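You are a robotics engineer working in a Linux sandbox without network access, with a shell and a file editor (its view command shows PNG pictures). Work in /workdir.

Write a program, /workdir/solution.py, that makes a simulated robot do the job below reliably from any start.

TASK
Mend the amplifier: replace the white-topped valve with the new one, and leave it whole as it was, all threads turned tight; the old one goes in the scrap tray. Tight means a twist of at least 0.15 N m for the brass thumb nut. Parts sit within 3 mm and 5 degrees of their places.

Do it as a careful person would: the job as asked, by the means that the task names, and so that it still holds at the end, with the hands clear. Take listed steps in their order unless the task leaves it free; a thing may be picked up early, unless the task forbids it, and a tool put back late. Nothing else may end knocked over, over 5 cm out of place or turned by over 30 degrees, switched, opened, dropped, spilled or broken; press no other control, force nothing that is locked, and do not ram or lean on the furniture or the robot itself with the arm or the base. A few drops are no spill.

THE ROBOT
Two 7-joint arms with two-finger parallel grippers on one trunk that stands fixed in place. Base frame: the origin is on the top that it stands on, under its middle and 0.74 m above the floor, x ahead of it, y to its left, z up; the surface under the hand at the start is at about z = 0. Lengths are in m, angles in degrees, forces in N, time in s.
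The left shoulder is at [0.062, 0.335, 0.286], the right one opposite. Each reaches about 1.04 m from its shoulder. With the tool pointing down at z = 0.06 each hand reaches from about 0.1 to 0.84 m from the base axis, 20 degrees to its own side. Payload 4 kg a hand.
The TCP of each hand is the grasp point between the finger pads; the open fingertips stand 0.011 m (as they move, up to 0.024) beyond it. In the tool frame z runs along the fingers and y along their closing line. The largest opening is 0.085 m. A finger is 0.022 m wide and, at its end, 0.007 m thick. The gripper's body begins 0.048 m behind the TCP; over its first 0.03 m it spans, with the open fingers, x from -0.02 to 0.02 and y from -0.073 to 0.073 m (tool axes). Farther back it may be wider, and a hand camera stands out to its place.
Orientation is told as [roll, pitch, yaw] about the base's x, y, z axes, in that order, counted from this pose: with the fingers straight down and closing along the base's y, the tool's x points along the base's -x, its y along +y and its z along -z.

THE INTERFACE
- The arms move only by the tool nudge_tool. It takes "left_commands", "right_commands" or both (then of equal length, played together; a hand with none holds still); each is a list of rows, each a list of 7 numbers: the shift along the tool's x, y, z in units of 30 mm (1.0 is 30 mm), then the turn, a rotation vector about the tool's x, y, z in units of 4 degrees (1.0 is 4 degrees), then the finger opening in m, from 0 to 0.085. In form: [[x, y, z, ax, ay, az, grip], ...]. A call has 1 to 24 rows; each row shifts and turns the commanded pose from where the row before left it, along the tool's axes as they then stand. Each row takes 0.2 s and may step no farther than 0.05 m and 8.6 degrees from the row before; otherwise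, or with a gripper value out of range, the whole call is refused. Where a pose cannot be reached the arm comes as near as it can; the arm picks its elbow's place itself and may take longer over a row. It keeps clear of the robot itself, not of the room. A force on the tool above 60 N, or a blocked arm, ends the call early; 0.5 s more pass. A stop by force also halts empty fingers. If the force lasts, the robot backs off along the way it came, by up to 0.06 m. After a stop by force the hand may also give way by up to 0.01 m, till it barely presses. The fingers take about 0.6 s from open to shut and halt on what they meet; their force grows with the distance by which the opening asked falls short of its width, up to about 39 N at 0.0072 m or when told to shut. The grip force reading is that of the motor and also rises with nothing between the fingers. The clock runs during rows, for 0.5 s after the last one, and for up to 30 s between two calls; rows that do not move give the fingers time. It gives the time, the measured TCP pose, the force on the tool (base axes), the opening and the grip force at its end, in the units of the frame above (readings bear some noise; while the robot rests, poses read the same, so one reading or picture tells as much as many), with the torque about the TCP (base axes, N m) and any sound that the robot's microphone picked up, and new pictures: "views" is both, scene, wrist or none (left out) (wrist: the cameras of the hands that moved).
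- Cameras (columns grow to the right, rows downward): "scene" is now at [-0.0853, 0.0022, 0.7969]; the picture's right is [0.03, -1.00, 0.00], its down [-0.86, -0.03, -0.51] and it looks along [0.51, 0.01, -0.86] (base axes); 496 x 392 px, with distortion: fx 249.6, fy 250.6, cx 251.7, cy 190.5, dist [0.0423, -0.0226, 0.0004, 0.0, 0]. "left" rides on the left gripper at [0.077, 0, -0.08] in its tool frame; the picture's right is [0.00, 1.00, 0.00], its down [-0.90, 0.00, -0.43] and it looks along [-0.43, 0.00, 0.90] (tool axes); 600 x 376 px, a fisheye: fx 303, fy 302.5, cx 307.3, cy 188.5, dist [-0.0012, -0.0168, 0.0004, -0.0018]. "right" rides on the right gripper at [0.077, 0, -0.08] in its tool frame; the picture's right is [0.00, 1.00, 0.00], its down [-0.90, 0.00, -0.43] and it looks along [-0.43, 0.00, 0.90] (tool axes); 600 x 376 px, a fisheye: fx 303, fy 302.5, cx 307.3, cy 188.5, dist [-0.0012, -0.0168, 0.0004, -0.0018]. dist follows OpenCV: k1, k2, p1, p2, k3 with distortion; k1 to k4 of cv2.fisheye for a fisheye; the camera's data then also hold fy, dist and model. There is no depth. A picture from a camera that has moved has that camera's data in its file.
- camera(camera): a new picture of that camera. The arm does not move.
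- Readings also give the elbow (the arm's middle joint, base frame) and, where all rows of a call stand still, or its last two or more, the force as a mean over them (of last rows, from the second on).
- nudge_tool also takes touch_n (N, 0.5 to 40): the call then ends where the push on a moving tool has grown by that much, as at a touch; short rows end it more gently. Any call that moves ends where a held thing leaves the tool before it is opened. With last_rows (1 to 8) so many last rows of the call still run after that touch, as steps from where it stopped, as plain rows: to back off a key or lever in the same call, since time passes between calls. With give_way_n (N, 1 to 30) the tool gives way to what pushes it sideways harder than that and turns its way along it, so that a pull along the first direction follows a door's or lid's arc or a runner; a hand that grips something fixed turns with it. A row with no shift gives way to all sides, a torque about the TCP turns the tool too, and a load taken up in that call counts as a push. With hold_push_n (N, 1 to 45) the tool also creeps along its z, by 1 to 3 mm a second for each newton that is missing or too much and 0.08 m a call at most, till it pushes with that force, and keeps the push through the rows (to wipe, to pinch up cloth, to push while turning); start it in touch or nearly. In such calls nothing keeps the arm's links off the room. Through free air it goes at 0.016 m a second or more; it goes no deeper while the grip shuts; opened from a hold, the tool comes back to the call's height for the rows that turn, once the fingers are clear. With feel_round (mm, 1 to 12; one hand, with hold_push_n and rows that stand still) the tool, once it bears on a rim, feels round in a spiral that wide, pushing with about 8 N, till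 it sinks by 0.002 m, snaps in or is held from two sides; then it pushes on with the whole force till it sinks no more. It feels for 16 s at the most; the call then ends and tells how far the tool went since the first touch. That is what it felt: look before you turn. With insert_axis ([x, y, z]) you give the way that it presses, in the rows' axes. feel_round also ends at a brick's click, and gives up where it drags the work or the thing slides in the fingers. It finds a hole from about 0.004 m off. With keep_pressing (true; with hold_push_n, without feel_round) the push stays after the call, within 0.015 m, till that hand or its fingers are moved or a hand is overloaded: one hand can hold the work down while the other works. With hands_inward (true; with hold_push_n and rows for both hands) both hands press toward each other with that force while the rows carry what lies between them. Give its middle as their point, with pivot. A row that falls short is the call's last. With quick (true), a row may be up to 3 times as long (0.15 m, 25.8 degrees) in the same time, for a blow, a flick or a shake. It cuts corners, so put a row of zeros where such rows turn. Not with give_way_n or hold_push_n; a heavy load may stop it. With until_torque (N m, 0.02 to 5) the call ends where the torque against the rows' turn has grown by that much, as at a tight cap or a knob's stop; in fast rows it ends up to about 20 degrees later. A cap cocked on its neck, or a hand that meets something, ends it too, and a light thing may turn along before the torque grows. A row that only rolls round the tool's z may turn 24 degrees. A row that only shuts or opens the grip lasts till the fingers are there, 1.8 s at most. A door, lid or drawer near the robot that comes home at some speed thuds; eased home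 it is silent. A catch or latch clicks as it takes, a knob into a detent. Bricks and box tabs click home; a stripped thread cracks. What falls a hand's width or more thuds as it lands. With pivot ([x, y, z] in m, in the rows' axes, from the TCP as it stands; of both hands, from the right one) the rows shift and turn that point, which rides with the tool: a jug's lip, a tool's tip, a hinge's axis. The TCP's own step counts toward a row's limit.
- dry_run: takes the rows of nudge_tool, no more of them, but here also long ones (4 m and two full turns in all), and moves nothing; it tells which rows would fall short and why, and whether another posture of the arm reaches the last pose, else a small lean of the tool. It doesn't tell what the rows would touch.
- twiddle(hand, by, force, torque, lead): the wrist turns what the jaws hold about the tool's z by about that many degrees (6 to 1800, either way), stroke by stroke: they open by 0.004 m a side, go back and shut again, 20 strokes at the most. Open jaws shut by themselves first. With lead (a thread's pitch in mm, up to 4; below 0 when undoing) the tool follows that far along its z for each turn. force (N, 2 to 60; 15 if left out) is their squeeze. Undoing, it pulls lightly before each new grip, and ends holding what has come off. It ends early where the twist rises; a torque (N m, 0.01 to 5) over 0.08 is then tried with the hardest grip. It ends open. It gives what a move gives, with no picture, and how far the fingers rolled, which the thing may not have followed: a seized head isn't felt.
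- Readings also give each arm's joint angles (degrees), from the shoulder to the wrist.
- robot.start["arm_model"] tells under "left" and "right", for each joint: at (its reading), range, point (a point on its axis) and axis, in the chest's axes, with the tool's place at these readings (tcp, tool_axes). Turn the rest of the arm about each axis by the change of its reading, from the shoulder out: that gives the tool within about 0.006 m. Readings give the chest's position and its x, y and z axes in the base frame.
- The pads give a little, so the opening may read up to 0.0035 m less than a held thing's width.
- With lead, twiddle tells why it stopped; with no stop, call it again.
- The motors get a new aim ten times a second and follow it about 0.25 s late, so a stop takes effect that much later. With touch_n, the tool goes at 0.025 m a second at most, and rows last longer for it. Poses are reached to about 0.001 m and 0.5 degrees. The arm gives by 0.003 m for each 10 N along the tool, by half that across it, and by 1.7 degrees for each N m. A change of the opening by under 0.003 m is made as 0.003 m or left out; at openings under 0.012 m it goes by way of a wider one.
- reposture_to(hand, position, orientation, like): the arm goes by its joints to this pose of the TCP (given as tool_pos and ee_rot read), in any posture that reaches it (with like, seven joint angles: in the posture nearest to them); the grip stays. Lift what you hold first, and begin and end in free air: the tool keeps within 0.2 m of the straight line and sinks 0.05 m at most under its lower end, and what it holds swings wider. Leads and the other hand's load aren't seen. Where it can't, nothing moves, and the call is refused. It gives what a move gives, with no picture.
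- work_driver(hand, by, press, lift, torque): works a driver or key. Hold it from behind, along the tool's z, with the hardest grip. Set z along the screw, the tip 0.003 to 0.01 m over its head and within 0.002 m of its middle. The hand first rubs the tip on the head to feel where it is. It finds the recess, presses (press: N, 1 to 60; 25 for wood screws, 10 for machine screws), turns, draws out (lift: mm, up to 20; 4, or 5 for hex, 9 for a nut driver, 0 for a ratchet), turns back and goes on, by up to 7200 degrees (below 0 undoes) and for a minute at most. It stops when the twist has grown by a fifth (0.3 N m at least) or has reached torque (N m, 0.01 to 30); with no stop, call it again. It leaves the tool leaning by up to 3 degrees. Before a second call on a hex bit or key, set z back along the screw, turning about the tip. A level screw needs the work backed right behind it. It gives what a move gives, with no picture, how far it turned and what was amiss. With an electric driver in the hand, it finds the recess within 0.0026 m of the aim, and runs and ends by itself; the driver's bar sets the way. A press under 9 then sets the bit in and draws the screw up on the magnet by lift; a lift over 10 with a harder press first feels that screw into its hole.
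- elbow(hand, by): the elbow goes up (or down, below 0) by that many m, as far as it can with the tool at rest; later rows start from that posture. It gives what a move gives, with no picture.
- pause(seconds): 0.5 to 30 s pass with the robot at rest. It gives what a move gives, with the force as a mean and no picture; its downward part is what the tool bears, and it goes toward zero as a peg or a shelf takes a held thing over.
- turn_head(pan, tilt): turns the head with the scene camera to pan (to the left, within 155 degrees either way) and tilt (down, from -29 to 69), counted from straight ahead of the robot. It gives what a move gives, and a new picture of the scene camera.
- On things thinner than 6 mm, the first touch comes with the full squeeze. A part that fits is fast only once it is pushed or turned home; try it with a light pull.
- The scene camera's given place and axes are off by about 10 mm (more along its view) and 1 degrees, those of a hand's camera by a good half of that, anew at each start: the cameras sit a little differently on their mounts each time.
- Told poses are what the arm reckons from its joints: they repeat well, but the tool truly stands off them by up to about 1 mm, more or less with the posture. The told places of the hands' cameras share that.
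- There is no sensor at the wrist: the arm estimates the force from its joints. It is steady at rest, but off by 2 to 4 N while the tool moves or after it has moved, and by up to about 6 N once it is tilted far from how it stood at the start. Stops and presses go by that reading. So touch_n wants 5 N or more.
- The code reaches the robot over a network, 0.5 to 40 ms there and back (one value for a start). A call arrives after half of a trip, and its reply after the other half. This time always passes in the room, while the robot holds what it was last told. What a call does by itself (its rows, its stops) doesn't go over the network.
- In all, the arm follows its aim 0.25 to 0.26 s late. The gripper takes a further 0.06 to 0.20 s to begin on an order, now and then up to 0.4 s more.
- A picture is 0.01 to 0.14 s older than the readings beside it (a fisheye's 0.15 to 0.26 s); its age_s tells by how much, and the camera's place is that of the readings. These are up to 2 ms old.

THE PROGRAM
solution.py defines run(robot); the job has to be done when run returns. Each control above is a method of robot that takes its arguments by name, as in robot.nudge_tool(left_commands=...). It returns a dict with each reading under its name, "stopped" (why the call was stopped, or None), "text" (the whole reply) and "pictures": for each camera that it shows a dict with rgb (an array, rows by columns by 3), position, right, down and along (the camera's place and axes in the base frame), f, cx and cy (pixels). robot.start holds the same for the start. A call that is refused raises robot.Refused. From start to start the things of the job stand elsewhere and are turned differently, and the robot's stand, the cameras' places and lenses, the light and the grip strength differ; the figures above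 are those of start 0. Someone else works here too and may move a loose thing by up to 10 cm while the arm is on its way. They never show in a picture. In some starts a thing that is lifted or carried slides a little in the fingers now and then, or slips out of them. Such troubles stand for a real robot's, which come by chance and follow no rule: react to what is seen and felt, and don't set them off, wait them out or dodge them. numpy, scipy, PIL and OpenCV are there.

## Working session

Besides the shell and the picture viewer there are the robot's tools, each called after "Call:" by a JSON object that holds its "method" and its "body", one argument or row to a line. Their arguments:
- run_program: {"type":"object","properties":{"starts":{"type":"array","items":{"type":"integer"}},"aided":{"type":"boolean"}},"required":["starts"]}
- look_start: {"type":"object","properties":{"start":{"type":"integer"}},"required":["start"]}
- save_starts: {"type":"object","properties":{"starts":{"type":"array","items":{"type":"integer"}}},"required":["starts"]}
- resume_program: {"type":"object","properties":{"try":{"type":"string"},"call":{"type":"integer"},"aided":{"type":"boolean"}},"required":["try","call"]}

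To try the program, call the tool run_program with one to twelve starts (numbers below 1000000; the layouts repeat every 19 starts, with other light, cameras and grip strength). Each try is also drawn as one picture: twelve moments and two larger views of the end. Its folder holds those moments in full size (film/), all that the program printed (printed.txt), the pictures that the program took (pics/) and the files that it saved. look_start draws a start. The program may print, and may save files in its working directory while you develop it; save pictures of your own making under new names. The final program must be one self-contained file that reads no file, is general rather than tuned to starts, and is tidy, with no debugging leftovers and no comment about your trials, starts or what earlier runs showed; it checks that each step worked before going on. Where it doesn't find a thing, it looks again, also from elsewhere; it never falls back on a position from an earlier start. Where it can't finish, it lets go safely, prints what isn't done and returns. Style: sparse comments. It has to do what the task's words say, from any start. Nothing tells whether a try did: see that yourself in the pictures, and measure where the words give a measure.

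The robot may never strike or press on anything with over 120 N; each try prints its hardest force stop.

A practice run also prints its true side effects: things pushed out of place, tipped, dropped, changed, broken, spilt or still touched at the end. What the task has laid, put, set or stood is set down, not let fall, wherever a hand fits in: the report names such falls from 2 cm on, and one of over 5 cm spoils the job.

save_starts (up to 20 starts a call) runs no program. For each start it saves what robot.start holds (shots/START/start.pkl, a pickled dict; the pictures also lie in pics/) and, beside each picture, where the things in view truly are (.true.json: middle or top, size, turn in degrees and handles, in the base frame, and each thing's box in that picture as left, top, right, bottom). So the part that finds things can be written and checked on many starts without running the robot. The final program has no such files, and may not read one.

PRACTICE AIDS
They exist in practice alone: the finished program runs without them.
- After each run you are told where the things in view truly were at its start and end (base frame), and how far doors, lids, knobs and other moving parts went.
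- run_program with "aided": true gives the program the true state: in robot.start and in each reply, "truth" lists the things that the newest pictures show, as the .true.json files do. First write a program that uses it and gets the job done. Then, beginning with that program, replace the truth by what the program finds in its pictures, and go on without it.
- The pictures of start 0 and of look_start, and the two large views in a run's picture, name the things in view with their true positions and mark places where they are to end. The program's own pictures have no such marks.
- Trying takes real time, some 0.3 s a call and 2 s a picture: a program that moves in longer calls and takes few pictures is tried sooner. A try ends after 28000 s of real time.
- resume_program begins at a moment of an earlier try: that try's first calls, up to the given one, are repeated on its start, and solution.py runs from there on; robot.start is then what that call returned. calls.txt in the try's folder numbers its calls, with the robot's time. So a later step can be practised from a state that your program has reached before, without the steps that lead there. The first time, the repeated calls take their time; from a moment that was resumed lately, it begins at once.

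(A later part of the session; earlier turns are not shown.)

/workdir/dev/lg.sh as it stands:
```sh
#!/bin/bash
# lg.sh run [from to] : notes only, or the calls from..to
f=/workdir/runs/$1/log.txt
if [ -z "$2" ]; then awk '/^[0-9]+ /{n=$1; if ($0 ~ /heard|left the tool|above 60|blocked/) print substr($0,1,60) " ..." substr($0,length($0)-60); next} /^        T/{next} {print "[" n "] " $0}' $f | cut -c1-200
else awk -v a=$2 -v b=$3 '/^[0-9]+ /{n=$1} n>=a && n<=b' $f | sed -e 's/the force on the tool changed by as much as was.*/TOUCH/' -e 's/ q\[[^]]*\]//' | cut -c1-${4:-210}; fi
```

```bash
cd /workdir && n=$(dev/lg.sh 026_start101 | grep TROUBLE | sed 's/\].*//;s/\[//'); dev/lg.sh 026_start101 $((n-32)) $((n+25)) 260 | grep -v "picture\|open.wait\|T valve\|T good\|T black" | sed "s/{'by.*}//" | cut -c1-230; dev/lg.sh 026_start103 | grep -B3 -A3 TROUBLE | head -12;  grep "T brass" runs/026_start103/log.txt | tail -8
```

```text
385 720.7 refit_nut.spin L20  [220.5,-10.6,175.7] [-0.2,0.1,-149.8] F[0.3,-1.0,-2.7] g37.5 
386 722.2 refit_nut.arrive L5  [219.8,-11.0,174.6] [-0.1,-0.1,-113.6] F[-1.2,-1.1,-2.6] g37.5 
387 723.3 refit_nut.shut.wait L1  [220.4,-11.1,174.6] [0.0,-0.2,-113.5] F[1.8,-0.9,-0.2] g25.7 
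388 728.4 refit_nut.stroke.spin L23 {'until_torque': 0.15} [221.6,-10.7,174.1] [-0.1,-0.4,-17.6] F[3.5,-1.0,-0.8] g25.7 
        T brass thumb nut [221,-10,154] 59.0 0
390 733.8 refit_nut.spin L20  [219.4,-10.4,174.3] [0.3,0.0,-148.9] F[0.4,-0.9,-2.9] g37.5 
391 735.3 refit_nut.arrive L5  [221.3,-11.0,174.6] [0.0,0.1,-113.3] F[-0.1,-1.2,-1.4] g37.5 
392 736.4 refit_nut.shut.wait L1  [220.8,-10.7,174.7] [-0.1,0.1,-113.3] F[-0.8,0.1,-0.9] g25.7 
393 741.5 refit_nut.stroke.spin L23 {'until_torque': 0.15} [221.0,-10.6,173.8] [0.2,0.3,-17.9] F[1.0,2.1,-0.3] g25.1 
        T brass thumb nut [221,-10,153] 157.0 0
395 747.1 refit_nut.spin L20  [220.6,-10.9,174.5] [0.0,-0.1,-149.1] F[1.3,-0.3,-2.4] g38.3 
396 748.6 refit_nut.arrive L5  [220.6,-10.8,174.2] [-0.2,0.2,-113.2] F[1.4,-0.6,-1.1] g38.3 
397 749.8 refit_nut.shut.wait L1  [220.8,-10.8,174.1] [-0.2,0.2,-113.2] F[1.7,-1.1,-0.7] g24.8 
398 756.0 refit_nut.stroke.spin L23 {'until_torque': 0.15} [220.9,-10.6,173.7] [0.1,-0.2,-17.5] F[-0.9,-1.4,-2.0] g24.8 
        T brass thumb nut [221,-10,153] -107.0 0
400 762.1 refit_nut.spin L20  [220.4,-11.1,173.8] [-0.2,0.0,-149.0] F[-0.4,-2.3,-0.3] g38.3 
401 763.7 refit_nut.arrive L5  [221.0,-10.5,173.2] [0.2,0.1,-113.1] F[0.6,-1.6,-1.2] g38.3 
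402 764.8 refit_nut.shut.wait L1  [220.7,-10.3,173.2] [0.2,0.1,-113.1] F[-1.3,-2.3,-0.5] g25.7 
403 769.9 refit_nut.stroke.spin L23 {'until_torque': 0.15} [220.5,-10.4,172.7] [-0.1,-0.1,-17.3] F[-0.1,-1.9,-2.0] g25.1 
        T brass thumb nut [221,-10,152] -12.0 0
405 775.3 refit_nut.spin L20  [220.9,-10.2,173.6] [0.2,0.0,-148.7] F[0.8,-1.2,-2.2] g38.3 
406 776.8 refit_nut.arrive L5  [220.3,-10.6,172.5] [0.0,0.2,-113.0] F[-0.7,-0.8,0.4] g38.3 
407 777.7 refit_nut.shut.wait L1  [220.5,-10.6,172.5] [0.0,0.2,-113.1] F[1.0,-1.1,-0.2] g25.7 
408 783.3 refit_nut.stroke.spin L23 {'until_torque': 0.15} [220.8,-10.4,172.0] [0.0,0.0,-17.6] F[3.0,-2.2,-1.7] g25.7 
        T brass thumb nut [221,-10,152] 83.0 0
410 786.7 refit_nut.spin L9  [220.3,-11.0,172.6] [0.1,0.1,79.1] F[0.3,-1.8,-2.3] g37.5 
411 788.2 refit_nut.arrive L5  [220.1,-10.5,172.1] [-0.2,-0.1,114.8] F[1.1,0.3,-0.3] g37.5 
412 804.2 refit_nut L  [221.1,-10.3,171.9] [-0.2,-0.4,1.3] F[1.8,-2.2,-0.7] g38.3 fingers rolled: 99.0 | strokes: 3 | stopped: the twist at the wrist rose to the torque asked for
        T brass thumb nut [221,-10,151] 5.0 0
413 830.4 refit_nut L  [220.9,-10.0,172.3] [-0.4,0.2,62.3] F[-0.1,-0.3,-1.6] g38.3 fingers rolled: 111.0 | strokes: 4 | stopped: the twist at the wrist rose to the torque asked for
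414 844.2 refit_nut L  [220.8,-9.9,172.0] [-0.2,0.4,88.9] F[0.8,-1.1,-1.2] g38.3 fingers rolled: 31.0 | strokes: 2 | stopped: the twist at the wrist rose to the torque asked for
        T brass thumb nut [221,-10,151] 4.0 0
415 857.3 refit_nut L  [220.9,-10.0,171.9] [-0.2,0.4,61.4] F[0.5,-1.6,-0.7] g38.3 fingers rolled: 22.0 | strokes: 2 | stopped: the twist at the wrist rose to the torque asked for
416 870.9 refit_nut L  [221.4,-9.9,171.8] [-0.2,0.4,28.6] F[1.0,-1.9,-2.0] g38.3 fingers rolled: 28.0 | strokes: 2 | stopped: the twist at the wrist rose to the torque asked for
417 895.0 refit_nut L  [220.8,-10.0,172.2] [-0.2,0.0,-61.1] F[-0.6,-0.7,-1.8] g38.3 fingers rolled: 78.0 | strokes: 4 | stopped: the twist at the wrist rose to the torque asked for
        T brass thumb nut [221,-10,151] 3.0 0
TROUBLE the nut did not come tight
418 896.3 recover L4  [221.1,-9.5,222.7] [-0.2,-0.1,-61.1] F[2.9,-1.9,-1.5] g38.3 
420 898.1 look_round.cross.rise.move L2  [221.0,-9.9,250.6] [-0.2,-0.1,-61.1] F[1.3,-1.4,-3.2] g44.3 
421 902.3 sight_amplifier.look_round.cross.swing L {'like': '[65,13,0,102,0,64,90]'} [218.9,-16.0,250.1] [0.0,0.1,24.6] F[1.8,-2.2,-3.1] g44.3 
422 903.2 sight_amplifier.look_round.cross.travel L2  [220.3,-11.6,209.2] [0.1,0.1,25.1] F[-2.0,-1.4,0.2] g44.3 
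425 909.5 sight_amplifier.look_round.cross.travel L24  [220.5,-11.5,209.9] [0.1,0.0,-154.7] F[1.1,-1.2,-2.1] g44.3 
best [ 0.2487 -0.0105  0.0325  0.0746] [0.33 0.33 0.33 0.33 0.33 0.33]
amp [ 0.2202 -0.0106  0.    ] 0.07312924494807842 [0.26 0.4 ]
nut [ 0.2204 -0.0106  0.1449] 35 0.7692307692307693
429 917.7 refit_nut.reach_for.cross.travel L24  [220.2,-10.8,209.7] [-0.2,-0.2,21.3] F[1.0,-1.7,-2.0] g38.3 
430 919.2 refit_nut.reach_for.cross.travel L5  [220.5,-10.8,209.8] [0.0,0.0,-17.0] F[1.6,-2.6,-2.1] g38.3 
431 919.9 refit_nut.reach_for.cross.travel L1  [220.4,-10.7,206.5] [0.1,0.0,-16.9] F[1.1,-1.1,-1.7] g38.3 
432 922.0 refit_nut.reach_for.feel L8 {'touch_n': 7} [220.8,-10.9,170.8] [0.1,0.0,-16.9] F[0.3,-1.6,-0.8] g38.3 
433 924.9 refit_nut.spin L12  [220.5,-10.8,171.2] [0.1,0.1,112.0] F[1.1,-0.9,-1.1] g38.3 
434 925.6 refit_nut.arrive L1  [220.7,-10.6,171.2] [-0.1,-0.4,114.8] F[0.6,-0.5,-2.2] g38.3 
435 938.6 refit_nut L  [220.5,-11.1,170.8] [0.0,-0.3,89.0] F[1.1,-1.1,-0.2] g38.3 fingers rolled: 22.0 | strokes: 2 | stopped: the twist at the wrist rose to the torque asked for
436 951.8 refit_nut L  [220.4,-10.9,170.5] [0.0,-0.4,58.4] F[0.0,-0.5,-3.5] g38.3 fingers rolled: 22.0 | strokes: 2 | stopped: the twist at the wrist rose to the torque asked for
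437 993.7 refit_nut L  [220.6,-10.4,171.4] [-0.1,-0.2,178.3] F[0.6,-2.4,1.0] g38.3 fingers rolled: 230.0 | strokes: 5 | stopped: the twist at the wrist rose to the torque asked for
        T brass thumb nut [221,-10,151] 2.0 0
438 1033.1 refit_nut L  [221.2,-9.6,172.0] [0.0,0.0,57.6] F[1.0,-1.7,-1.7] g38.3 fingers rolled: 291.0 | strokes: 5 | stopped: the twist at the wrist rose to the torque asked for
        T brass thumb nut [221,-10,151] 0.0 0
439 1044.8 refit_nut L  [221.3,-9.5,171.8] [0.1,0.0,57.4] F[-1.4,-3.4,-0.7] g38.3 fingers rolled: 1.0 | strokes: 2 | stopped: the twist at the wrist rose to the torque asked for
nut out -1.6441666666666659
441 1046.6 refit_nut.back_off.move L3  [221.1,-9.5,211.9] [0.0,0.0,57.4] F[1.9,-0.7,-1.2] g38.3 
442 1048.1 sight_amplifier.look_round.cross.travel L5  [219.9,-10.2,209.7] [-0.2,0.0,24.6] F[0.6,-2.3,-1.1] g38.3 
[58] amp [0.2715 0.0403 0.    ] 0.23156504247368814 [0.19 0.37]
[58] nut [0.2715 0.0399 0.145 ] 30 0.717948717948718
106 234.6 set_down.touch_down.cross.travel L18  [329.2,-105. ...ing left the tool; the commanded pose is now the measured one
[106] TROUBLE the nut slipped out of the left hand
[117] best [0.3003 0.0403 0.0325 0.2086] [0.3  0.3  0.3  0.3  0.3  0.29]
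[117] amp [0.2718 0.0402 0.    ] 0.20967831194200542 [0.39 0.22]
[117] nut [0.2718 0.0402 0.1498] 0 0.0
--
[171] best None []
[177] best None []
[183] best None []
[183] TROUBLE the nut was not found
        T brass thumb nut [271,40,156] -40.0 0
        T brass thumb nut [271,40,156] -135.0 0
        T brass thumb nut [271,40,156] -134.0 0
        T brass thumb nut [271,40,158] 130.0 0
        T brass thumb nut [272,40,165] 130.0 0
        T brass thumb nut [272,41,186] 130.0 0
        T brass thumb nut [271,41,190] 130.0 0
        T brass thumb nut [327,-100,22] 6.0 90
```

```bash
cd /workdir; wc -l dev/see.py dev/arm.py dev/job.py dev/wrap.py; cat dev/see.py
```

```text
  567 dev/see.py
  296 dev/arm.py
  733 dev/job.py
   61 dev/wrap.py
 1657 total
import copy
import itertools
from collections import namedtuple

import cv2
import numpy as np
from scipy.spatial.transform import Rotation as Rot

X, Y, UP = np.eye(3)


# ---------------------------------------------------------------- geometry

def unit(v):
    return v / np.linalg.norm(v, axis=-1, keepdims=True)


def rot(axis, deg):
    return Rot.from_rotvec(np.asarray(axis, float) * np.radians(deg)).as_matrix()


def wrap(deg, period=360.0):
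    return (deg + period / 2) % period - period / 2


def apart(a, b):
    return np.linalg.norm((a - b)[:2])


def heading(v):
    return np.degrees(np.arctan2(v[1], v[0]))


def axes(z, x):
    """The rotation with the given z axis whose x axis is nearest to x."""
    z = unit(np.asarray(z, float))
    y = unit(np.cross(z, x))
    return np.column_stack([np.cross(y, z), y, z])


def box(xs, ys, zs):
    return np.array([[x, y, z] for x in xs for y in ys for z in zs])


def lathe(*rings):
    a = np.linspace(0, 2 * np.pi, 36, endpoint=False)
    return np.vstack([np.column_stack([r * np.cos(a), r * np.sin(a), np.full_like(a, h)]) for h, r in rings])


def lattice(corners, step):
    low, high = corners.min(0), corners.max(0)
    return box(*(np.linspace(a, b, int(np.ceil((b - a) / step)) + 1) for a, b in zip(low, high)))


def finger_boxes(gap):
    half = gap / 2
    tip = 0.011 + 0.013 * np.sqrt(min(1.0, max(0.085 - gap, 0.0) / 0.053))
    spans = ((0.011, 0.008, tip, tip - 0.012), (0.011, 0.015, tip - 0.012, tip - 0.04),
             (0.02, min(0.04, 0.073 - half), tip - 0.04, -0.06))
    return [box((-w, w), (s * half, s * (half + t)), (a, b)) for s in (-1, 1) for w, t, a, b in spans]


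PALM = box((-0.02, 0.02), (-0.06, 0.06), (-0.048, -0.078))


# ---------------------------------------------------------------- colours

def ramp(x, zero, one):
    return np.clip((x - zero) / (one - zero), 0, 1)


def light(c):
    return c.mean(-1)


def ratio(c, a, b):
    return np.log((c[..., a] + 8) / (c[..., b] + 8))


def is_board(c):
    return ramp(ratio(c, 2, 0), 0.0, 0.12) * ramp(light(c), 190, 160)


def is_wood(c):
    return ramp(ratio(c, 1, 2), 0.14, 0.22) * ramp(light(c), 45, 65)


def is_red(c):
    return ramp(ratio(c, 0, 1), 0.22, 0.35) * ramp(ratio(c, 1, 2), 0.3, 0.2)


def is_brass(c):
    glare = ramp(c[..., :2].min(-1), 240, 250)
    return np.maximum(ramp(ratio(c, 1, 2), 0.38, 0.52) * ramp(c[..., 0], 25, 45), glare)


def is_part(c):
    return (1 - is_board(c)) * (1 - is_wood(c)) * (1 - is_red(c))


def is_ground(c):
    return 1 - is_part(c)


def is_dark(c):
    return is_part(c) * ramp(light(c), 110, 80)


def is_lit(c):
    return ramp(light(c), 60, 80)


def is_anything(c):
    return np.ones(c.shape[:-1])


# ---------------------------------------------------------------- pictures

def sample(image, uv):
    flat = np.ascontiguousarray(uv.reshape(-1, 2), np.float32)
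    n = len(flat)
    out = cv2.remap(image, np.resize(flat, (n // 1000 + 1, 1000, 2)), None, cv2.INTER_LINEAR)
    return out.reshape(-1, *image.shape[2:])[:n].reshape(*uv.shape[:-1], *image.shape[2:])


class Camera:
    """What is learnt of a camera: its offset from the told pose, and its colour balance."""

    def __init__(self, gain=np.ones(3, np.float32), spread=0.006):
        self.mount, self.gain, self.spread = np.zeros(6), gain, spread


class View:
    def __init__(self, picture, camera):
        self.camera, self.raw = camera, picture['rgb'].astype(np.float32)
        self.told_R = np.column_stack([picture[k] for k in ('right', 'down', 'along')])
        self.told_t = np.array(picture['position'])
        self.f = np.array([picture['f'], picture.get('fy', picture['f'])])
        self.c = np.array([picture['cx'], picture['cy']])
        self.dist, self.fisheye = np.array(picture['dist']), picture.get('model') == 'fisheye'
        rows, columns = np.indices(self.raw.shape[:2])
        lens = np.hypot(columns - self.c[0], rows - self.c[1]) < self.f[0] * (1.05 if self.fisheye else 2.0)
        self.open = cv2.erode(lens.astype(np.uint8), np.ones((5, 5)), borderValue=0)

    @property
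    def t(self):
        return self.told_t + self.told_R @ self.camera.mount[:3]

    @property
    def R(self):
        return self.told_R @ Rot.from_rotvec(self.camera.mount[3:]).as_matrix()

    def project(self, points):
        q = (points - self.t) @ self.R
        r = np.maximum(np.hypot(q[..., 0], q[..., 1]), 1e-9)
        angle, k = np.arctan2(r, q[..., 2]), self.dist
        if self.fisheye:
            a = np.minimum(angle, 1.4) ** 2
            bent = angle * (1 + a * (k[0] + a * (k[1] + a * (k[2] + a * k[3]))))
        else:
            slope = np.tan(np.minimum(angle, 1.2))
            a = np.minimum(slope, 1.3) ** 2
            bent = slope * (1 + a * (k[0] + a * (k[1] + a * k[4])))
        return q[..., :2] * (bent / r)[..., None] * self.f + self.c

    def colour(self, uv):
        raw = sample(self.raw, uv)
        return np.maximum(raw * self.camera.gain, raw * ramp(raw, 200, 248))

    def shows(self, uv):
        return sample(self.open, uv) > 0

    def hide(self, points):
        ahead = points[unit(points - self.t) @ self.R[:, 2] > 0.15]
        if len(ahead):
            hull = cv2.convexHull(np.round(self.project(ahead)).astype(np.int32))
            cv2.fillConvexPoly(self.open, hull, 0)
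            cv2.polylines(self.open, [hull], True, 0, 5)

    def seen_from(self, p, R, camera):
        """The same picture told in the frame (p, R), with another camera's unknowns."""
        view = copy.copy(self)
        view.told_t, view.told_R, view.camera = (self.t - p) @ R, R.T @ self.R, camera
        return view

    def without(self, things):
        view = copy.copy(self)
        view.open = self.open.copy()
        for thing in things:
            for part in thing.bulk:
                view.hide(thing.at(lattice(part, 0.025)))
        return view

    def hide_hand(self, p, R, gap):
        for part in finger_boxes(gap) + [PALM]:
            self.hide(p + lattice(part, 0.015) @ R.T)

    def plan(self, centre, radius, cell):
        """The picture laid out on the level plane round centre, x down the rows and y along them."""
        s = np.arange(-radius, radius + cell / 2, cell)
        grid = centre + np.stack(np.meshgrid(s, s, [0.0], indexing='ij'), -1)[:, :, 0]
        uv = self.project(grid)
        return grid, self.colour(uv), self.shows(uv)


def locate(view, likeness, centre, radius, core, size, cell=0.002, step=10):
    """The best place and yaw for an oblong that is like this over its core and unlike it beyond its size."""
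    reach = np.hypot(*size) / 2 + 0.012
    grid, colours, shown = view.plan(centre, radius + reach, cell)
    shown = shown.astype(np.float32)
    like = likeness(colours) * shown
    near = np.linalg.norm(grid - centre, axis=-1) <= radius
    s = np.arange(-int(reach / cell), int(reach / cell) + 1) * cell
    best = -1.0, centre, 0.0
    for yaw in np.arange(-90, 90, step):
        uv = np.abs(np.stack(np.meshgrid(s, s, indexing='ij'), -1) @ rot(UP, yaw)[:2, :2])
        inner = np.all(uv <= np.array(core) / 2, -1)
        ring = np.all(uv <= np.array(size) / 2 + 0.012, -1) & np.any(uv > np.array(size) / 2, -1)
        inside, outside = (cv2.filter2D(like, -1, k / k.sum()) / np.maximum(cv2.filter2D(shown, -1, k / k.sum()), least)
                           for k, least in ((inner, 0.75), (ring, 0.3)))
        score = near * (inside - outside)
        at = np.unravel_index(np.argmax(score), score.shape)
        if score[at] > best[0]:
            best = score[at], grid[at], yaw
    return best


# ---------------------------------------------------------------- outline fitting

def plain_tone(c):
    return c @ np.array([[1 / 3, 1, 0.5], [1 / 3, 0, -1], [1 / 3, -1, 0.5]], np.float32)


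def shadeless_tone(c):
    return np.stack([light(c), 80 * ratio(c, 0, 2)], -1)


class Solid:
    """A convex shape, with the tests for the colours just inside and just outside its outline."""

    def __init__(self, vertices, inner, outer, spacing, contrast=15, tone=plain_tone):
        self.vertices, self.spacing = vertices, spacing
        self.inner, self.outer, self.contrast, self.tone = inner, outer, contrast, tone

    def outline(self, eye):
        q = self.vertices - eye
        flat = q @ axes(q.mean(0), [0.6, 0.7, 0.01])
        flat = flat[:, :2] / np.maximum(flat[:, 2:], 1e-3)
        ring = self.vertices[cv2.convexHull(1000 * flat.astype(np.float32), returnPoints=False)[:, 0]]
        steps = np.roll(ring, -1, 0) - ring
        ends = np.cumsum(np.linalg.norm(steps, axis=1))
        s = np.arange(self.spacing / 2, ends[-1], self.spacing)
        i = np.searchsorted(ends, s)
        along = unit(steps[i])
        return ring[i] + steps[i] - along * (ends[i] - s)[:, None], along


class Thing:
    """A pose, with solids to see it by, boxes to keep clear of, and the ways in which a fit may move it."""

    def __init__(self, solids, p, R, free=(0, 1, 5), bulk=()):
        self.solids, self.p, self.R, self.free, self.bulk = solids, np.array(p, float), R, list(free), bulk

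    def at(self, local):
        return self.p + np.asarray(local) @ self.R.T

    def carried(self, p, R):
        return Thing(self.solids, p + R @ self.p, R @ self.R, self.free, self.bulk)

    def relative(self, p, R):
        return self.carried(-p @ R, R.T)

    def distance(self, points):
        local = (points - self.p) @ self.R
        out = np.array([np.maximum(b.min(0) - local, local - b.max(0)) for b in self.bulk])
        return (np.linalg.norm(np.maximum(out, 0), axis=-1) + np.minimum(out.max(-1), 0)).min(0)

    @property
    def middle(self):
        return self.at(self.bulk[0].mean(0))

    @property
    def yaw(self):
        return heading(self.R[:, 0])


class Post(Thing):
    """An upright part of the robot, from whose axis a hand has to keep that far."""

    def __init__(self, foot, keep_off):
        super().__init__([], np.r_[foot[:2], 0], np.eye(3), bulk=[box((-0.042, 0.042), (-0.042, 0.042), (0, 0.34))])
        self.keep_off = keep_off

    def distance(self, points):
        return np.linalg.norm((points - self.p)[:, :2], axis=1) - self.keep_off


SCALE = np.array([0.001] * 3 + [0.01] * 3)
CLOSE = 0.06


def edges(view, thing, solid, reach):
    """Outline points of the solid, with the picture's edges within reach of them and the normals there."""
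    local, along = solid.outline((view.t - thing.p) @ thing.R)
    uv = view.project(thing.at(local))
    tangent = unit(view.project(thing.at(local + 1e-4 * along)) - uv)
    normal = tangent[:, ::-1] * [1, -1]
    s = np.arange(-reach - 3, reach + 3.1, 0.5)
    strip = uv[:, None] + normal[:, None] * s[:, None]
    c = sum(view.colour(strip + k * tangent[:, None]) for k in (-1, 0, 1)) / 3
    tone = solid.tone(c)
    step = np.linalg.norm(tone[:, 3:-7] + tone[:, 4:-6] - tone[:, 6:-4] - tone[:, 7:-3], axis=-1) / 2
    a, b, d = step[:, :-2], step[:, 1:-1], step[:, 2:]
    fitting = (solid.inner(c[:, 1:-11]) > 0.5) & (solid.outer(c[:, 11:-1]) > 0.5) & view.shows(strip[:, 6:-6])
    strength = b * fitting * (b >= a) * (b >= d)
    best = np.arange(len(uv)), np.argmax(strength, 1)
    shift = s[6 + best[1]] + 0.25 * (d - a)[best] / np.maximum((2 * b - a - d)[best], 1e-3)
    ok = strength[best] > solid.contrast
    return local[ok], (uv + normal * shift[:, None])[ok], normal[ok]


def fit(views, things, reaches=(8, 4, 2.5, 2.5), camera=None):
    """Moves the things, and the camera if given, onto the edges; returns how many edge points bear out each solid."""
    def misses(step):
        rest = step
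        for t, (p, R) in zip(things, poses):
            d = np.zeros(6)
            d[t.free], rest = rest[:len(t.free)] * SCALE[t.free], rest[len(t.free):]
            t.p, t.R = p + d[:3], Rot.from_rotvec(d[3:]).as_matrix() @ R
        if camera:
            camera.mount = mount + rest * SCALE
        gaps = [np.sum((v.project(t.at(local)) - found) * normal, 1) for v, t, _, local, found, normal in marks]
        return np.concatenate(gaps + ([camera.mount / camera.spread] if camera else []))

    count = sum(len(t.free) for t in things) + 6 * bool(camera)
    for reach in reaches:
        marks = [(v, t, s, *edges(v, t, s, reach)) for v in views for t in things for s in t.solids]
        poses, mount = [(t.p, t.R) for t in things], camera and camera.mount
        n = sum(len(mark[3]) for mark in marks)
        miss, step = misses(np.zeros(count)), np.zeros(count)
        slopes = np.column_stack([(misses(0.01 * e) - miss) / 0.01 for e in np.eye(count)])
        weight = np.full(len(miss), 0.2)
        for width in np.geomspace(reach, reach / 5, 8):
            weight[:n] = 1 / (1 + ((miss + slopes @ step)[:n] / width) ** 2)
            weighed = slopes.T * weight
            step = -np.linalg.solve(weighed @ slopes + 0.05 * np.eye(count), weighed @ miss)
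        near = iter(np.abs(misses(step)) < 1)
    support = {s: 0 for t in things for s in t.solids}
    for _, _, solid, local, _, _ in marks:
        support[solid] += sum(int(next(near)) for _ in local)
    return support


def borne_out(views, thing):
    """The share of the thing's outline, as far as it is in view, that lies on edges of the pictures."""
    found = shown = 0
    for view in views:
        outline = np.vstack([solid.outline((view.t - thing.p) @ thing.R)[0] for solid in thing.solids])
        shown += max(view.shows(view.project(thing.at(outline))).sum(), len(outline) / 3)
        found += sum(len(edges(view, thing, solid, 1.5)[0]) for solid in thing.solids)
    return found / shown


def best_borne_out(views, options, near, least):
    """The likeliest of the options, or None; less is asked of one far from where the cameras looked."""
    best = max(options, key=lambda thing: borne_out(views, thing), default=None)
    note('best', best and np.r_[best.middle, best.yaw], np.array(sorted(round(borne_out(views, o), 2) for o in options)[::-1][:27:3]))
    return best if best and borne_out(views, best) > least * (1 if apart(best.middle, near) < CLOSE else 0.6) else None


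def fits_round(views, guesses, spread):
    """Fits begun at each guess and on all sides of it."""
    shifts = box((0, -spread, spread), (0, -spread, spread), (0,))
    options = [guess.carried(shift, np.eye(3)) for guess in guesses if guess for shift in shifts]
    for thing in options:
        fit(views, [thing], (8, 5, 3, 2.5))
    return options


# ---------------------------------------------------------------- the things of the job

BOARD_TOP, CHASSIS_TOP, CAGE_TOP, STUD_TOP, TRAY_FLOOR, TRAY_RIM = 0.009, 0.065, 0.145, 0.159, 0.013, 0.033
NUT_WIDTH, NUT_HEIGHT, NUT_PITCH, NUT_TURNS = 0.0252, 0.013, 0.0008, 6.0
CAGE_WIDTH, CAGE_HEIGHT = 0.05, 0.08
BASE_WIDTH, GLASS_WIDTH, VALVE_LENGTH, VALVE_SEAT, SOCKET_SPACING = 0.032, 0.0287, 0.083, 0.055, 0.068
VALVE_MIDDLE = 0.04

BOARD = Solid(box((-0.13, 0.13), (-0.28, 0.28), (0, BOARD_TOP)), is_board, is_wood, 0.012)
CHASSIS = Solid(box((-0.0415, 0.1096), (-0.116, 0.116), (0.02, CHASSIS_TOP)), is_red, is_board, 0.006)
PANEL = Solid(box((-0.0415, -0.02), (-0.105, 0.105), (0.056,)), is_red, is_wood, 0.008)
NUT = Solid(lathe((NUT_HEIGHT, 0.0124)), is_brass, is_anything, 0.002, 30)
CAGE = Solid(box((-0.025, 0.025), (-0.059, 0.059), (0, CAGE_HEIGHT)), is_part, is_ground, 0.003, 10)
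TRAY = Solid(box((-0.0435, 0.0435), (-0.061, 0.061), (TRAY_RIM,)), is_anything, is_ground, 0.004, 25)
DOME = [(0.0687 + 0.0143 * np.sin(a), 0.0143 * np.cos(a)) for a in np.linspace(0, 1.5, 6)]
BASE = Solid(lathe((0.014, 0.016), (0.034, 0.016)), is_dark, is_ground, 0.0015, 7, shadeless_tone)
PINS = Solid(lathe((0.003, 0.0098), (0.014, 0.0098)), is_part, is_ground, 0.002, 7, shadeless_tone)
GLASS = Solid(lathe((0.034, 0.0143), *DOME), lambda c: 1 - is_board(c), is_ground, 0.002, 7, shadeless_tone)
RAISED_BASE = Solid(BASE.vertices, lambda c: 1 - is_lit(c), is_lit, 0.001, 20)
SPIGOT = Solid(lathe((0, 0.003), (0.002, 0.004), (0.014, 0.004)), lambda c: 1 - is_lit(c), is_lit, 0.001, 20)
KEY_STRIPE, SOCKET_MARK = np.linspace((0.018, 0.016), (0.031, 0.016), 8), np.linspace((0.014, 0.0172), (0.014, 0.0205), 8)


def new_board(p, yaw):
    return Thing([BOARD], np.r_[p[:2], 0], rot(UP, yaw), bulk=[BOARD.vertices])


def new_amplifier(p, yaw):
    """Its origin is under the stud and its x axis points away from the knobs."""
    return Thing([CHASSIS, PANEL], np.r_[p[:2], 0], rot(UP, yaw),
                 bulk=[box((-0.053, 0.11), (-0.115, 0.115), (0, CHASSIS_TOP)),
                       box((-0.025, 0.025), (-0.059, 0.059), (0, STUD_TOP)),
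                       box((0.035, 0.108), (-0.11, 0.11), (0, 0.135))])


def new_nut(p):
    return Thing([NUT], p, np.eye(3), (0, 1), [lathe((0, NUT_WIDTH / 2), (NUT_HEIGHT, NUT_WIDTH / 2))])


def new_cage(p, yaw):
    return Thing([CAGE], p, rot(UP, yaw), bulk=[CAGE.vertices])


def new_tray(p, yaw):
    return Thing([TRAY], np.r_[p[:2], 0], rot(UP, yaw), bulk=[box((-0.0425, 0.0425), (-0.06, 0.06), (0, TRAY_RIM))])


def new_valve(p, R):
    """Its origin is the spigot's tip, its z axis points to the dome and its x axis to the key, once that is known."""
    return Thing([PINS, BASE, GLASS], p, R, range(6), [box((-0.016, 0.016), (-0.016, 0.016), (0, VALVE_LENGTH))])


def balance(camera, views, board):
    """Sets the camera's gain from the colours on the two sides of the board's edge."""
    marks = [(v, *edges(v, board, BOARD, 2.5)[1:]) for v in views]
    inner, outer = (np.median(np.vstack([v.colour(uv + k * n) for v, uv, n in marks]), 0) for k in (-6, 6))
    camera.gain = camera.gain * (np.array([115, 114, 103]) / np.sqrt(inner * outer)).astype(np.float32)


def floor_under(points, board):
    return BOARD_TOP * (board.distance(points * [1, 1, 0] + BOARD_TOP * UP) < 0.001)


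def spot_board(view):
    def is_bluish(c):
        return ramp(ratio(c, 2, 0), -0.2, -0.05) * ramp(light(c), 150, 120)

    score, p, yaw = locate(view, is_bluish, np.array([0.35, 0, BOARD_TOP]), 0.45, (0.26, 0.56), (0.26, 0.56), 0.006, 4)
    return new_board(p, yaw) if score > 0.3 else None


def spot_amplifier(view, near, yaw):
    centre = np.r_[near[:2], CHASSIS_TOP]
    score, p, found = locate(view, is_red, centre, 0.16, (0.15, 0.23), (0.154, 0.234), 0.003, 3)
    yaw += wrap(found - yaw, 180)
    return new_amplifier(p - rot(UP, yaw) @ X * 0.034, yaw) if score > 0.15 else None


def spot_nut(view, near, board, amp):
    for floor, under in ((CAGE_TOP, amp), (CHASSIS_TOP, amp), (BOARD_TOP, board), (0, None)):
        score, p, _ = locate(view, is_brass, np.r_[near[:2], floor + NUT_HEIGHT], 0.2, (0.017, 0.017), (0.034, 0.034), step=45)
        p = np.r_[p[:2], floor]
        if score > 0.55 and (not under or under.distance(p[None] - 0.002 * UP) < 0):
            return new_nut(p)
    return None


def spot_cage(view, near, board):
    score, p, yaw = locate(view, is_part, np.r_[near[:2], 0.05], 0.2, (0.045, 0.11), (0.095, 0.16), 0.003, 6)
    return new_cage(np.r_[p[:2], floor_under(p[None], board)], yaw) if score > 0.45 else None


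def spot_tray(view, near):
    score, p, yaw = locate(view, is_part, np.r_[near[:2], 0.027], 0.25, (0.08, 0.115), (0.09, 0.125), 0.003, 5)
    return new_tray(p, yaw) if score > 0.45 else None


def settle(valve, board):
    """Lays the valve down as it would rest on the board, the bench or the step between them."""
    h = np.r_[0.003, np.linspace(0.014, 0.074, 31)]
    radius = np.where(h < 0.01, 0.0098, np.where(h < 0.0341, 0.016, 0.0143))
    lowest = radius + floor_under(valve.at(h[:, None] * UP), board)
    height, slope = min(((lowest - s * (h - VALVE_MIDDLE)).max(), s) for s in np.linspace(-0.3, 0.3, 61))
    middle = np.r_[valve.at(VALVE_MIDDLE * UP)[:2], height]
    valve.R = axes(unit(valve.R[:, 2] * [1, 1, 0]) + slope * UP, UP)
    valve.p = middle - VALVE_MIDDLE * valve.R[:, 2]


def surface(views, valve, points, normals):
    """The colours at those of the valve's points that face a camera."""
    seen = [(v, v.project(valve.at(points[unit(normals) @ valve.R.T @ unit(v.t - valve.p) > 0.3]))) for v in views]
    return np.vstack([v.colour(uv)[v.shows(uv)] for v, uv in seen] + [np.zeros(3)])


def brownness(views, valve, low, high):
    rings = lathe(*((h, 0.015) for h in np.linspace(low, high, 6)))
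    return np.median(ratio(surface(views, valve, rings, rings * [1, 1, 0]), 0, 1))


def top_level(views, valve):
    """How light the valve's dome is."""
    rings = lathe(*DOME[1:])
    return np.median(light(surface(views, valve, rings, rings - DOME[0][0] * UP)))


def fit_lying_valve(views, middle, axis, board):
    """Fits it either way round; the brown base tells which is right."""
    options = []
    for way in (axis, -axis):
        valve = new_valve(middle - VALVE_MIDDLE * way, axes(way, UP))
        valve.free = [0, 1, 5]
        for reaches in ((12, 8), (5, 3), (2.5,)):
            settle(valve, board)
            support = fit(views, [valve], reaches)
        lead = brownness(views, valve, 0.016, 0.032) - brownness(views, valve, 0.04, 0.07)
        options.append((lead + 0.002 * support[BASE] / len(views), valve))
    return max(options, key=lambda option: option[0])[1]


def spot_valve(views, near, board):
    spots = [locate(view, is_dark, np.r_[near[:2], 0.021], 0.22, (0.064, 0.016), (0.095, 0.04)) for view in views]
    note('valve spots', [round(float(s[0]), 2) for s in spots])
    options = [fit_lying_valve(views, p, rot(UP, yaw) @ X, board) for score, p, yaw in spots if score > 0.6]
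    return best_borne_out(views, options, near, 0.25)


def see_through(views, points):
    """The share of the points behind which the chassis, the board or the bench shows."""
    uvs = [(view, view.project(points)) for view in views]
    return np.mean(np.concatenate([is_ground(view.colour(uv))[view.shows(uv)] for view, uv in uvs] + [[1.0]]))


def still_there(view, thing):
    """Whether a look from close by shows the thing where it is thought to be."""
    seen = copy.copy(thing)
    fit([view], [seen], (20, 12, 6, 3))
    note('close', seen.p - thing.p, seen.yaw - thing.yaw, borne_out([view], seen))
    return apart(seen.p, thing.p) < 0.006 and borne_out([view], seen) > 0.15


def holds_valve(view, tray):
    """Whether the dark base of a valve shows inside the tray."""
    points = tray.at(box(np.arange(-0.034, 0.035, 0.002), np.arange(-0.05, 0.051, 0.002), (TRAY_FLOOR + BASE_WIDTH / 2,)))
    uv = view.project(points.reshape(35, 51, 3))
    dark = (1 - is_lit(view.colour(uv))) * view.shows(uv)
    note('dark in tray', cv2.blur(dark, (8, 8), borderType=cv2.BORDER_CONSTANT).max())
    return cv2.blur(dark, (8, 8), borderType=cv2.BORDER_CONSTANT).max() > 0.85


def line_angle(views, valve, profile, contrast):
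    """Where round the valve a white line of that profile runs, in degrees from its x axis; None if it is not seen."""
    angles = np.arange(0, 360, 2)
    normals = np.array([rot(UP, a) @ X for a in angles])
    points = valve.at(normals[:, None] * profile[:, 1:] + profile[:, :1] * UP)
    best = contrast, None
    for view in views:
        uv = view.project(points)
        level = np.percentile(light(view.colour(uv)), 30, axis=1)
        level = (np.roll(level, 1) + level + np.roll(level, -1)) / 3
        facing = np.sum(normals @ valve.R.T * unit(view.t - points[:, 0]), 1)
        ridge = level - np.maximum(np.roll(level, 7), np.roll(level, -7))
        ridge *= (facing > 0.4) * (view.shows(uv).mean(1) > 0.7)
        if ridge.max() > best[0]:
            around = np.arange(-5, 6)
            weight = np.maximum(ridge[(np.argmax(ridge) + around) % len(angles)] - ridge.max() / 2, 0)
            best = ridge.max(), wrap(angles[np.argmax(ridge)] + 2 * (weight @ around) / weight.sum())
    note('ridge', np.array(best))
    return best[1]
```

```bash
cd /workdir; cat dev/arm.py
```

```text
# ---------------------------------------------------------------- arms

DOWN = np.diag([-1.0, 1.0, -1.0])
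WIDE = 0.085
HAND_LENGTH, UPPER_ARM, FOREARM = 0.3095, 0.4208, 0.3143
READY, PARKED = [50, -3, 0, 108, 0, 75], [20, -28, 0, 48, 0, 105]

Load = namedtuple('Load', 'name thing width')


class Trouble(Exception):
    pass


def require(condition, complaint):
    if not condition:
        raise Trouble(complaint)


def turn_between(A, B):
    return Rot.from_matrix(A.T @ B).as_rotvec(degrees=True)


def angle_between(A, B):
    return np.linalg.norm(turn_between(A, B))


class Chain:
    def __init__(self, model, origin, chest_axes):
        chest = np.array(chest_axes).T
        self.at, self.limit = np.array(model['at']), np.array(model['range'])
        self.point = np.array(model['point']) @ chest.T + origin
        self.axis = unit(np.array(model['axis']) @ chest.T)
        self.tcp, self.tool = chest @ model['tcp'] + origin, chest @ np.array(model['tool_axes']).T
        self.shoulder = self.point[1]
        self.roll_sign = np.sign(self.axis[6] @ self.tool[:, 2])

    def forward(self, q):
        R, t, points, directions = np.eye(3), np.zeros(3), [], []
        turns = Rot.from_rotvec(self.axis * np.radians(q - self.at)[:, None]).as_matrix()
        for p, a, T in zip(self.point, self.axis, turns):
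            points.append(R @ p + t)
            directions.append(R @ a)
            R, t = R @ T, t + R @ (p - T @ p)
        return R @ self.tcp + t, R @ self.tool, np.array(points), np.array(directions)

    def posture(self, p, R):
        """The elbow-up joint angles nearest to the pose, and their ease: below 0 out of reach, 1 well within it."""
        w = p - HAND_LENGTH * R[:, 2] - self.shoulder
        span = np.linalg.norm(w)
        d = np.clip(span, 0.26, 0.722)
        lean = np.arccos(w[2] / span) - np.arccos((UPPER_ARM**2 + d * d - FOREARM**2) / (2 * UPPER_ARM * d))
        bend = np.pi - np.arccos((UPPER_ARM**2 + FOREARM**2 - d * d) / (2 * UPPER_ARM * FOREARM))
        q = np.array([heading(w) * np.sign(self.axis[0, 2]), np.degrees(lean), 0, np.degrees(bend), 0, 0, 0])
        _, straight, _, a = self.forward(q)
        B = np.column_stack([a[4], a[5], np.cross(a[4], a[5])])
        q[4:] = Rot.from_matrix(B.T @ R @ straight.T @ B).as_euler('XYX', degrees=True) * [1, 1, np.sign(a[4] @ a[6])]
        return q, min(1, (0.722 - span) / 0.04, (span - 0.26) / 0.04, (150 - abs(q[4])) / 30,
                      (q[5] - 8) / 15, (113 - q[5]) / 15, (168 - abs(q[6])) / 35)


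class Link:
    def __init__(self, robot):
        self.robot, self.state, self.snaps = robot, dict(robot.start), 0
        self.arms = Arm(self, 'left'), Arm(self, 'right')
        self.posts = [Post(np.zeros(3), 0.04)] + [Post(arm.chain.point[0], 0.06) for arm in self.arms]

    def away(self, p):
        """The place nearest to p where a hand can turn freely beside the robot's posts."""
        for post in self.posts:
            p = p + unit((p - post.p) * [1, 1, 0]) * max(0.11 - post.distance(p[None])[0], 0)
        return p

    def call(self, name, **arguments):
        try:
            reply = getattr(self.robot, name)(**arguments)
        except self.robot.Refused as refusal:
            raise Trouble(f'{name} was refused: {refusal}') from None
        self.state.update(reply)
        self.snaps += any(line.startswith('heard') and 'snap' in line for line in reply['text'].splitlines())
        for arm in self.arms:
            if arm.load and not arm.holding:
                raise Trouble(f'the {arm.load.name} slipped out of the {arm.side} hand')
        return reply


class Arm:
    def __init__(self, link, side):
        start = link.state
        self.link, self.side, self.camera = link, side, Camera()
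        self.chain = Chain(start['arm_model'][side], np.array(start['chest position']), start['chest axes'])
        self.grip, self.load = WIDE, None
        self.sync()

    def read(self, name):
        return np.array(self.link.state[f'{self.side}_{name}'])

    @property
    def p(self):
        return self.read('tool_pos')

    @property
    def R(self):
        return Rot.from_euler('xyz', self.read('ee_rot'), degrees=True).as_matrix() @ DOWN

    @property
    def q(self):
        return self.read('joint angles')

    @property
    def gap(self):
        return float(self.read('finger_gap'))

    @property
    def parked(self):
        return self.p[2] > 0.6

    @property
    def holding(self):
        return self.load is not None and self.gap > self.load.width - 0.008

    @property
    def carried(self):
        return self.load.thing.carried(self.p, self.R)

    def placing(self, place):
        """The hand's pose with its load at that place."""
        R = place.R @ self.load.thing.R.T
        return place.p - R @ self.load.thing.p, R

    def sync(self):
        self.aim_p, self.aim_R = self.p, self.R

    def ease(self, p, R):
        return self.chain.posture(p, R)[1]

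    def rolled(self, p, R, wrist):
        """R rolled about the fingers so that the last joint stands at this angle."""
        return R @ rot(UP, (wrist - self.chain.posture(p, R)[0][6]) * self.chain.roll_sign)

    def leaned(self, p, R):
        """R leaned toward or away from the shoulder by as little as brings p within reach."""
        across = unit(np.cross(p - self.chain.shoulder, UP))
        options = [rot(across, sign * deg) @ R for deg in range(0, 45, 4) for sign in (1, -1)]
        return next((T for T in options if self.ease(p, T) > 0.2), R)

    def upright(self, p, wrist=0.0):
        return self.rolled(p, self.leaned(p, self.rolled(p, DOWN, 0.0)), wrist)

    def follow(self, poses, **options):
        """Runs the tool through the poses; returns why it stopped, or None."""
        for first in range(0, len(poses), 24):
            rows = []
            for p, R in poses[first:first + 24]:
                step = np.r_[self.aim_R.T @ (p - self.aim_p) / 0.03, turn_between(self.aim_R, R) / 4, self.grip]
                rows.append(step.tolist())
                self.aim_p, self.aim_R = p, R
            stopped = self.link.call('nudge_tool', **{f'{self.side}_commands': rows}, **options)['stopped']
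            if stopped or 'hold_push_n' in options:
                self.sync()
            if stopped:
                return stopped
        return None

    def line(self, p, R=None, step=0.04, **options):
        turn = turn_between(self.aim_R, self.aim_R if R is None else R)
        n = int(max(np.linalg.norm(p - self.aim_p) / step, np.linalg.norm(turn) / 8.4)) + 1
        shares = np.arange(1, n + 1) / n
        return self.follow([(self.aim_p + s * (p - self.aim_p), self.aim_R @ rot(turn, s)) for s in shares], **options)

    def arrive(self, p, R, within):
        for _ in range(3):
            if np.linalg.norm(self.p - p) < within and angle_between(self.R, R) < 600 * within:
                return
            self.sync()
            if self.line(p, R):
                break
        if np.linalg.norm(self.p - p) > within + 0.002 or angle_between(self.R, R) > 600 * within + 1:
            self.sync()
            raise Trouble(f'the {self.side} hand did not get where it was sent')

    def move(self, p, R=None, step=0.04, within=0.003):
        R = self.aim_R if R is None else R
        stopped = self.line(p, R, step)
        require(not stopped, stopped)
        self.arrive(p, R, within)

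    def path(self, p, R):
        """Poses along the straight line to p, turning the way that the wrist joints allow."""
        start, goal = self.chain.posture(self.aim_p, self.aim_R)[0], self.chain.posture(p, R)[0]
        start[4:] = self.q[4:] + wrap(start[4:] - self.q[4:])
        turns = [self.chain.forward(q)[1] for q in np.linspace(start, goal, 21)]
        fastest = 20 * max(angle_between(A, B) for A, B in zip(turns, turns[1:]))
        n = int(max(np.linalg.norm(p - self.aim_p) / 0.04, fastest / 7.8)) + 1
        places, postures = np.linspace(self.aim_p, p, n + 1)[1:], np.linspace(start, goal, n + 1)[1:]
        return [(at, self.chain.forward(q)[1]) for at, q in zip(places, postures)]

    def travel(self, p, R, within=0.003):
        stopped = self.follow(self.path(p, R))
        require(not stopped, stopped)
        self.arrive(p, R, within)

    def swing(self, joints, wrist):
        """Goes by the joints into the posture."""
        q = np.r_[joints, np.clip(wrist, -150, 150)]
        p, R = self.chain.forward(q)[:2]
        angles = Rot.from_matrix(R @ DOWN).as_euler('xyz', degrees=True)
        stopped = self.link.call('reposture_to', hand=self.side, position=p.tolist(), orientation=angles.tolist(),
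                                 like=q.tolist())['stopped']
        self.sync()
        require(not stopped, stopped)

    def rise(self, z):
        """Goes up to no less than z, and out from beside a post."""
        above = np.r_[self.aim_p[:2], max(z, self.aim_p[2])]
        for p in (above, self.link.away(above)):
            if np.linalg.norm(p - self.aim_p) > 0.004:
                self.move(p, self.leaned(p, self.aim_R), step=0.025, within=0.015)

    def cross(self, p, R, z=0.21, within=0.003):
        """Goes up, over at no less than z, and down to the pose."""
        above = np.r_[p[:2], max(z, p[2])]
        clear = self.link.away(above)
        goal = self.chain.posture(clear + 0.04 * UP, self.leaned(clear + 0.04 * UP, R))[0]
        if self.parked:
            self.swing(READY, self.q[6] + np.clip(goal[6] - self.q[6], -60, 60))
        self.rise(z)
        twisted = abs(self.q[2]) > 60 and all(arm is self or arm.parked for arm in self.link.arms)
        if twisted or min(self.ease(*pose) for pose in self.path(clear, self.leaned(clear, R))) < 0:
            self.rise(z + 0.04)
            try:
                self.swing(goal[:6], goal[6])
            except Trouble:
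                self.rise(0.3)
                self.swing(READY, self.q[6])
                self.swing(goal[:6], goal[6])
        for stage, onward in ((clear, above), (above, p)):
            if np.linalg.norm(stage - onward) > 0.001:
                self.travel(stage, self.leaned(stage, R), within=0.02)
        self.travel(p, R, within)

    def park(self):
        if not self.parked:
            self.rise(0.26)
            self.swing(READY, self.q[6])
            self.swing(PARKED, self.q[6])

    def wait(self, rows=1, **options):
        return self.follow([(self.aim_p, self.aim_R)] * rows, **options)

    def spin(self, deg, advance=0.0, **options):
        n = int(abs(deg) / 11.7) + 1
        p, R = self.aim_p, self.aim_R
        return self.follow([(p + s * advance * R[:, 2], R @ rot(UP, s * deg)) for s in np.arange(1, n + 1) / n], **options)

    def feel(self, p, step=0.002, force=7):
        """Goes toward p till something is touched, and tells whether it was."""
        for attempt in range(5):
            before = self.p
            if not self.line(p, step=step, touch_n=force):
                return False
            if attempt and np.linalg.norm(self.p - before) < 0.0015:
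                break
        return True

    def open(self, gap):
        self.load = None
        if self.grip != gap:
            self.grip = gap
            self.wait()

    def shut(self, width):
        self.grip = 0.0
        self.wait()
        require(abs(self.gap - width) < 0.002, f'the {self.side} hand shut to {self.gap:.4f} m instead of {width} m')

    def take(self, name, thing, width):
        """Shuts on the thing, which the jaws centre and square up between them."""
        self.shut(width)
        held = thing.relative(self.p, self.R)
        held.p[1], held.R = 0.0, axes(held.R[:, 2] * [1, 0, 1], held.R[:, 0])
        self.load = Load(name, held, width)

    def back_off(self, by, step=0.015):
        self.move(self.aim_p - by * self.aim_R[:, 2], step=step, within=0.01)

    def picture(self):
        self.link.call('pause', seconds=0.5)
        return View(self.link.call('camera', camera=self.side)['pictures'][self.side], self.camera)

    def look(self):
        view = self.picture()
        view.hide_hand(self.p, self.R, self.gap)
        return view.without([self.carried]) if self.load else view
```

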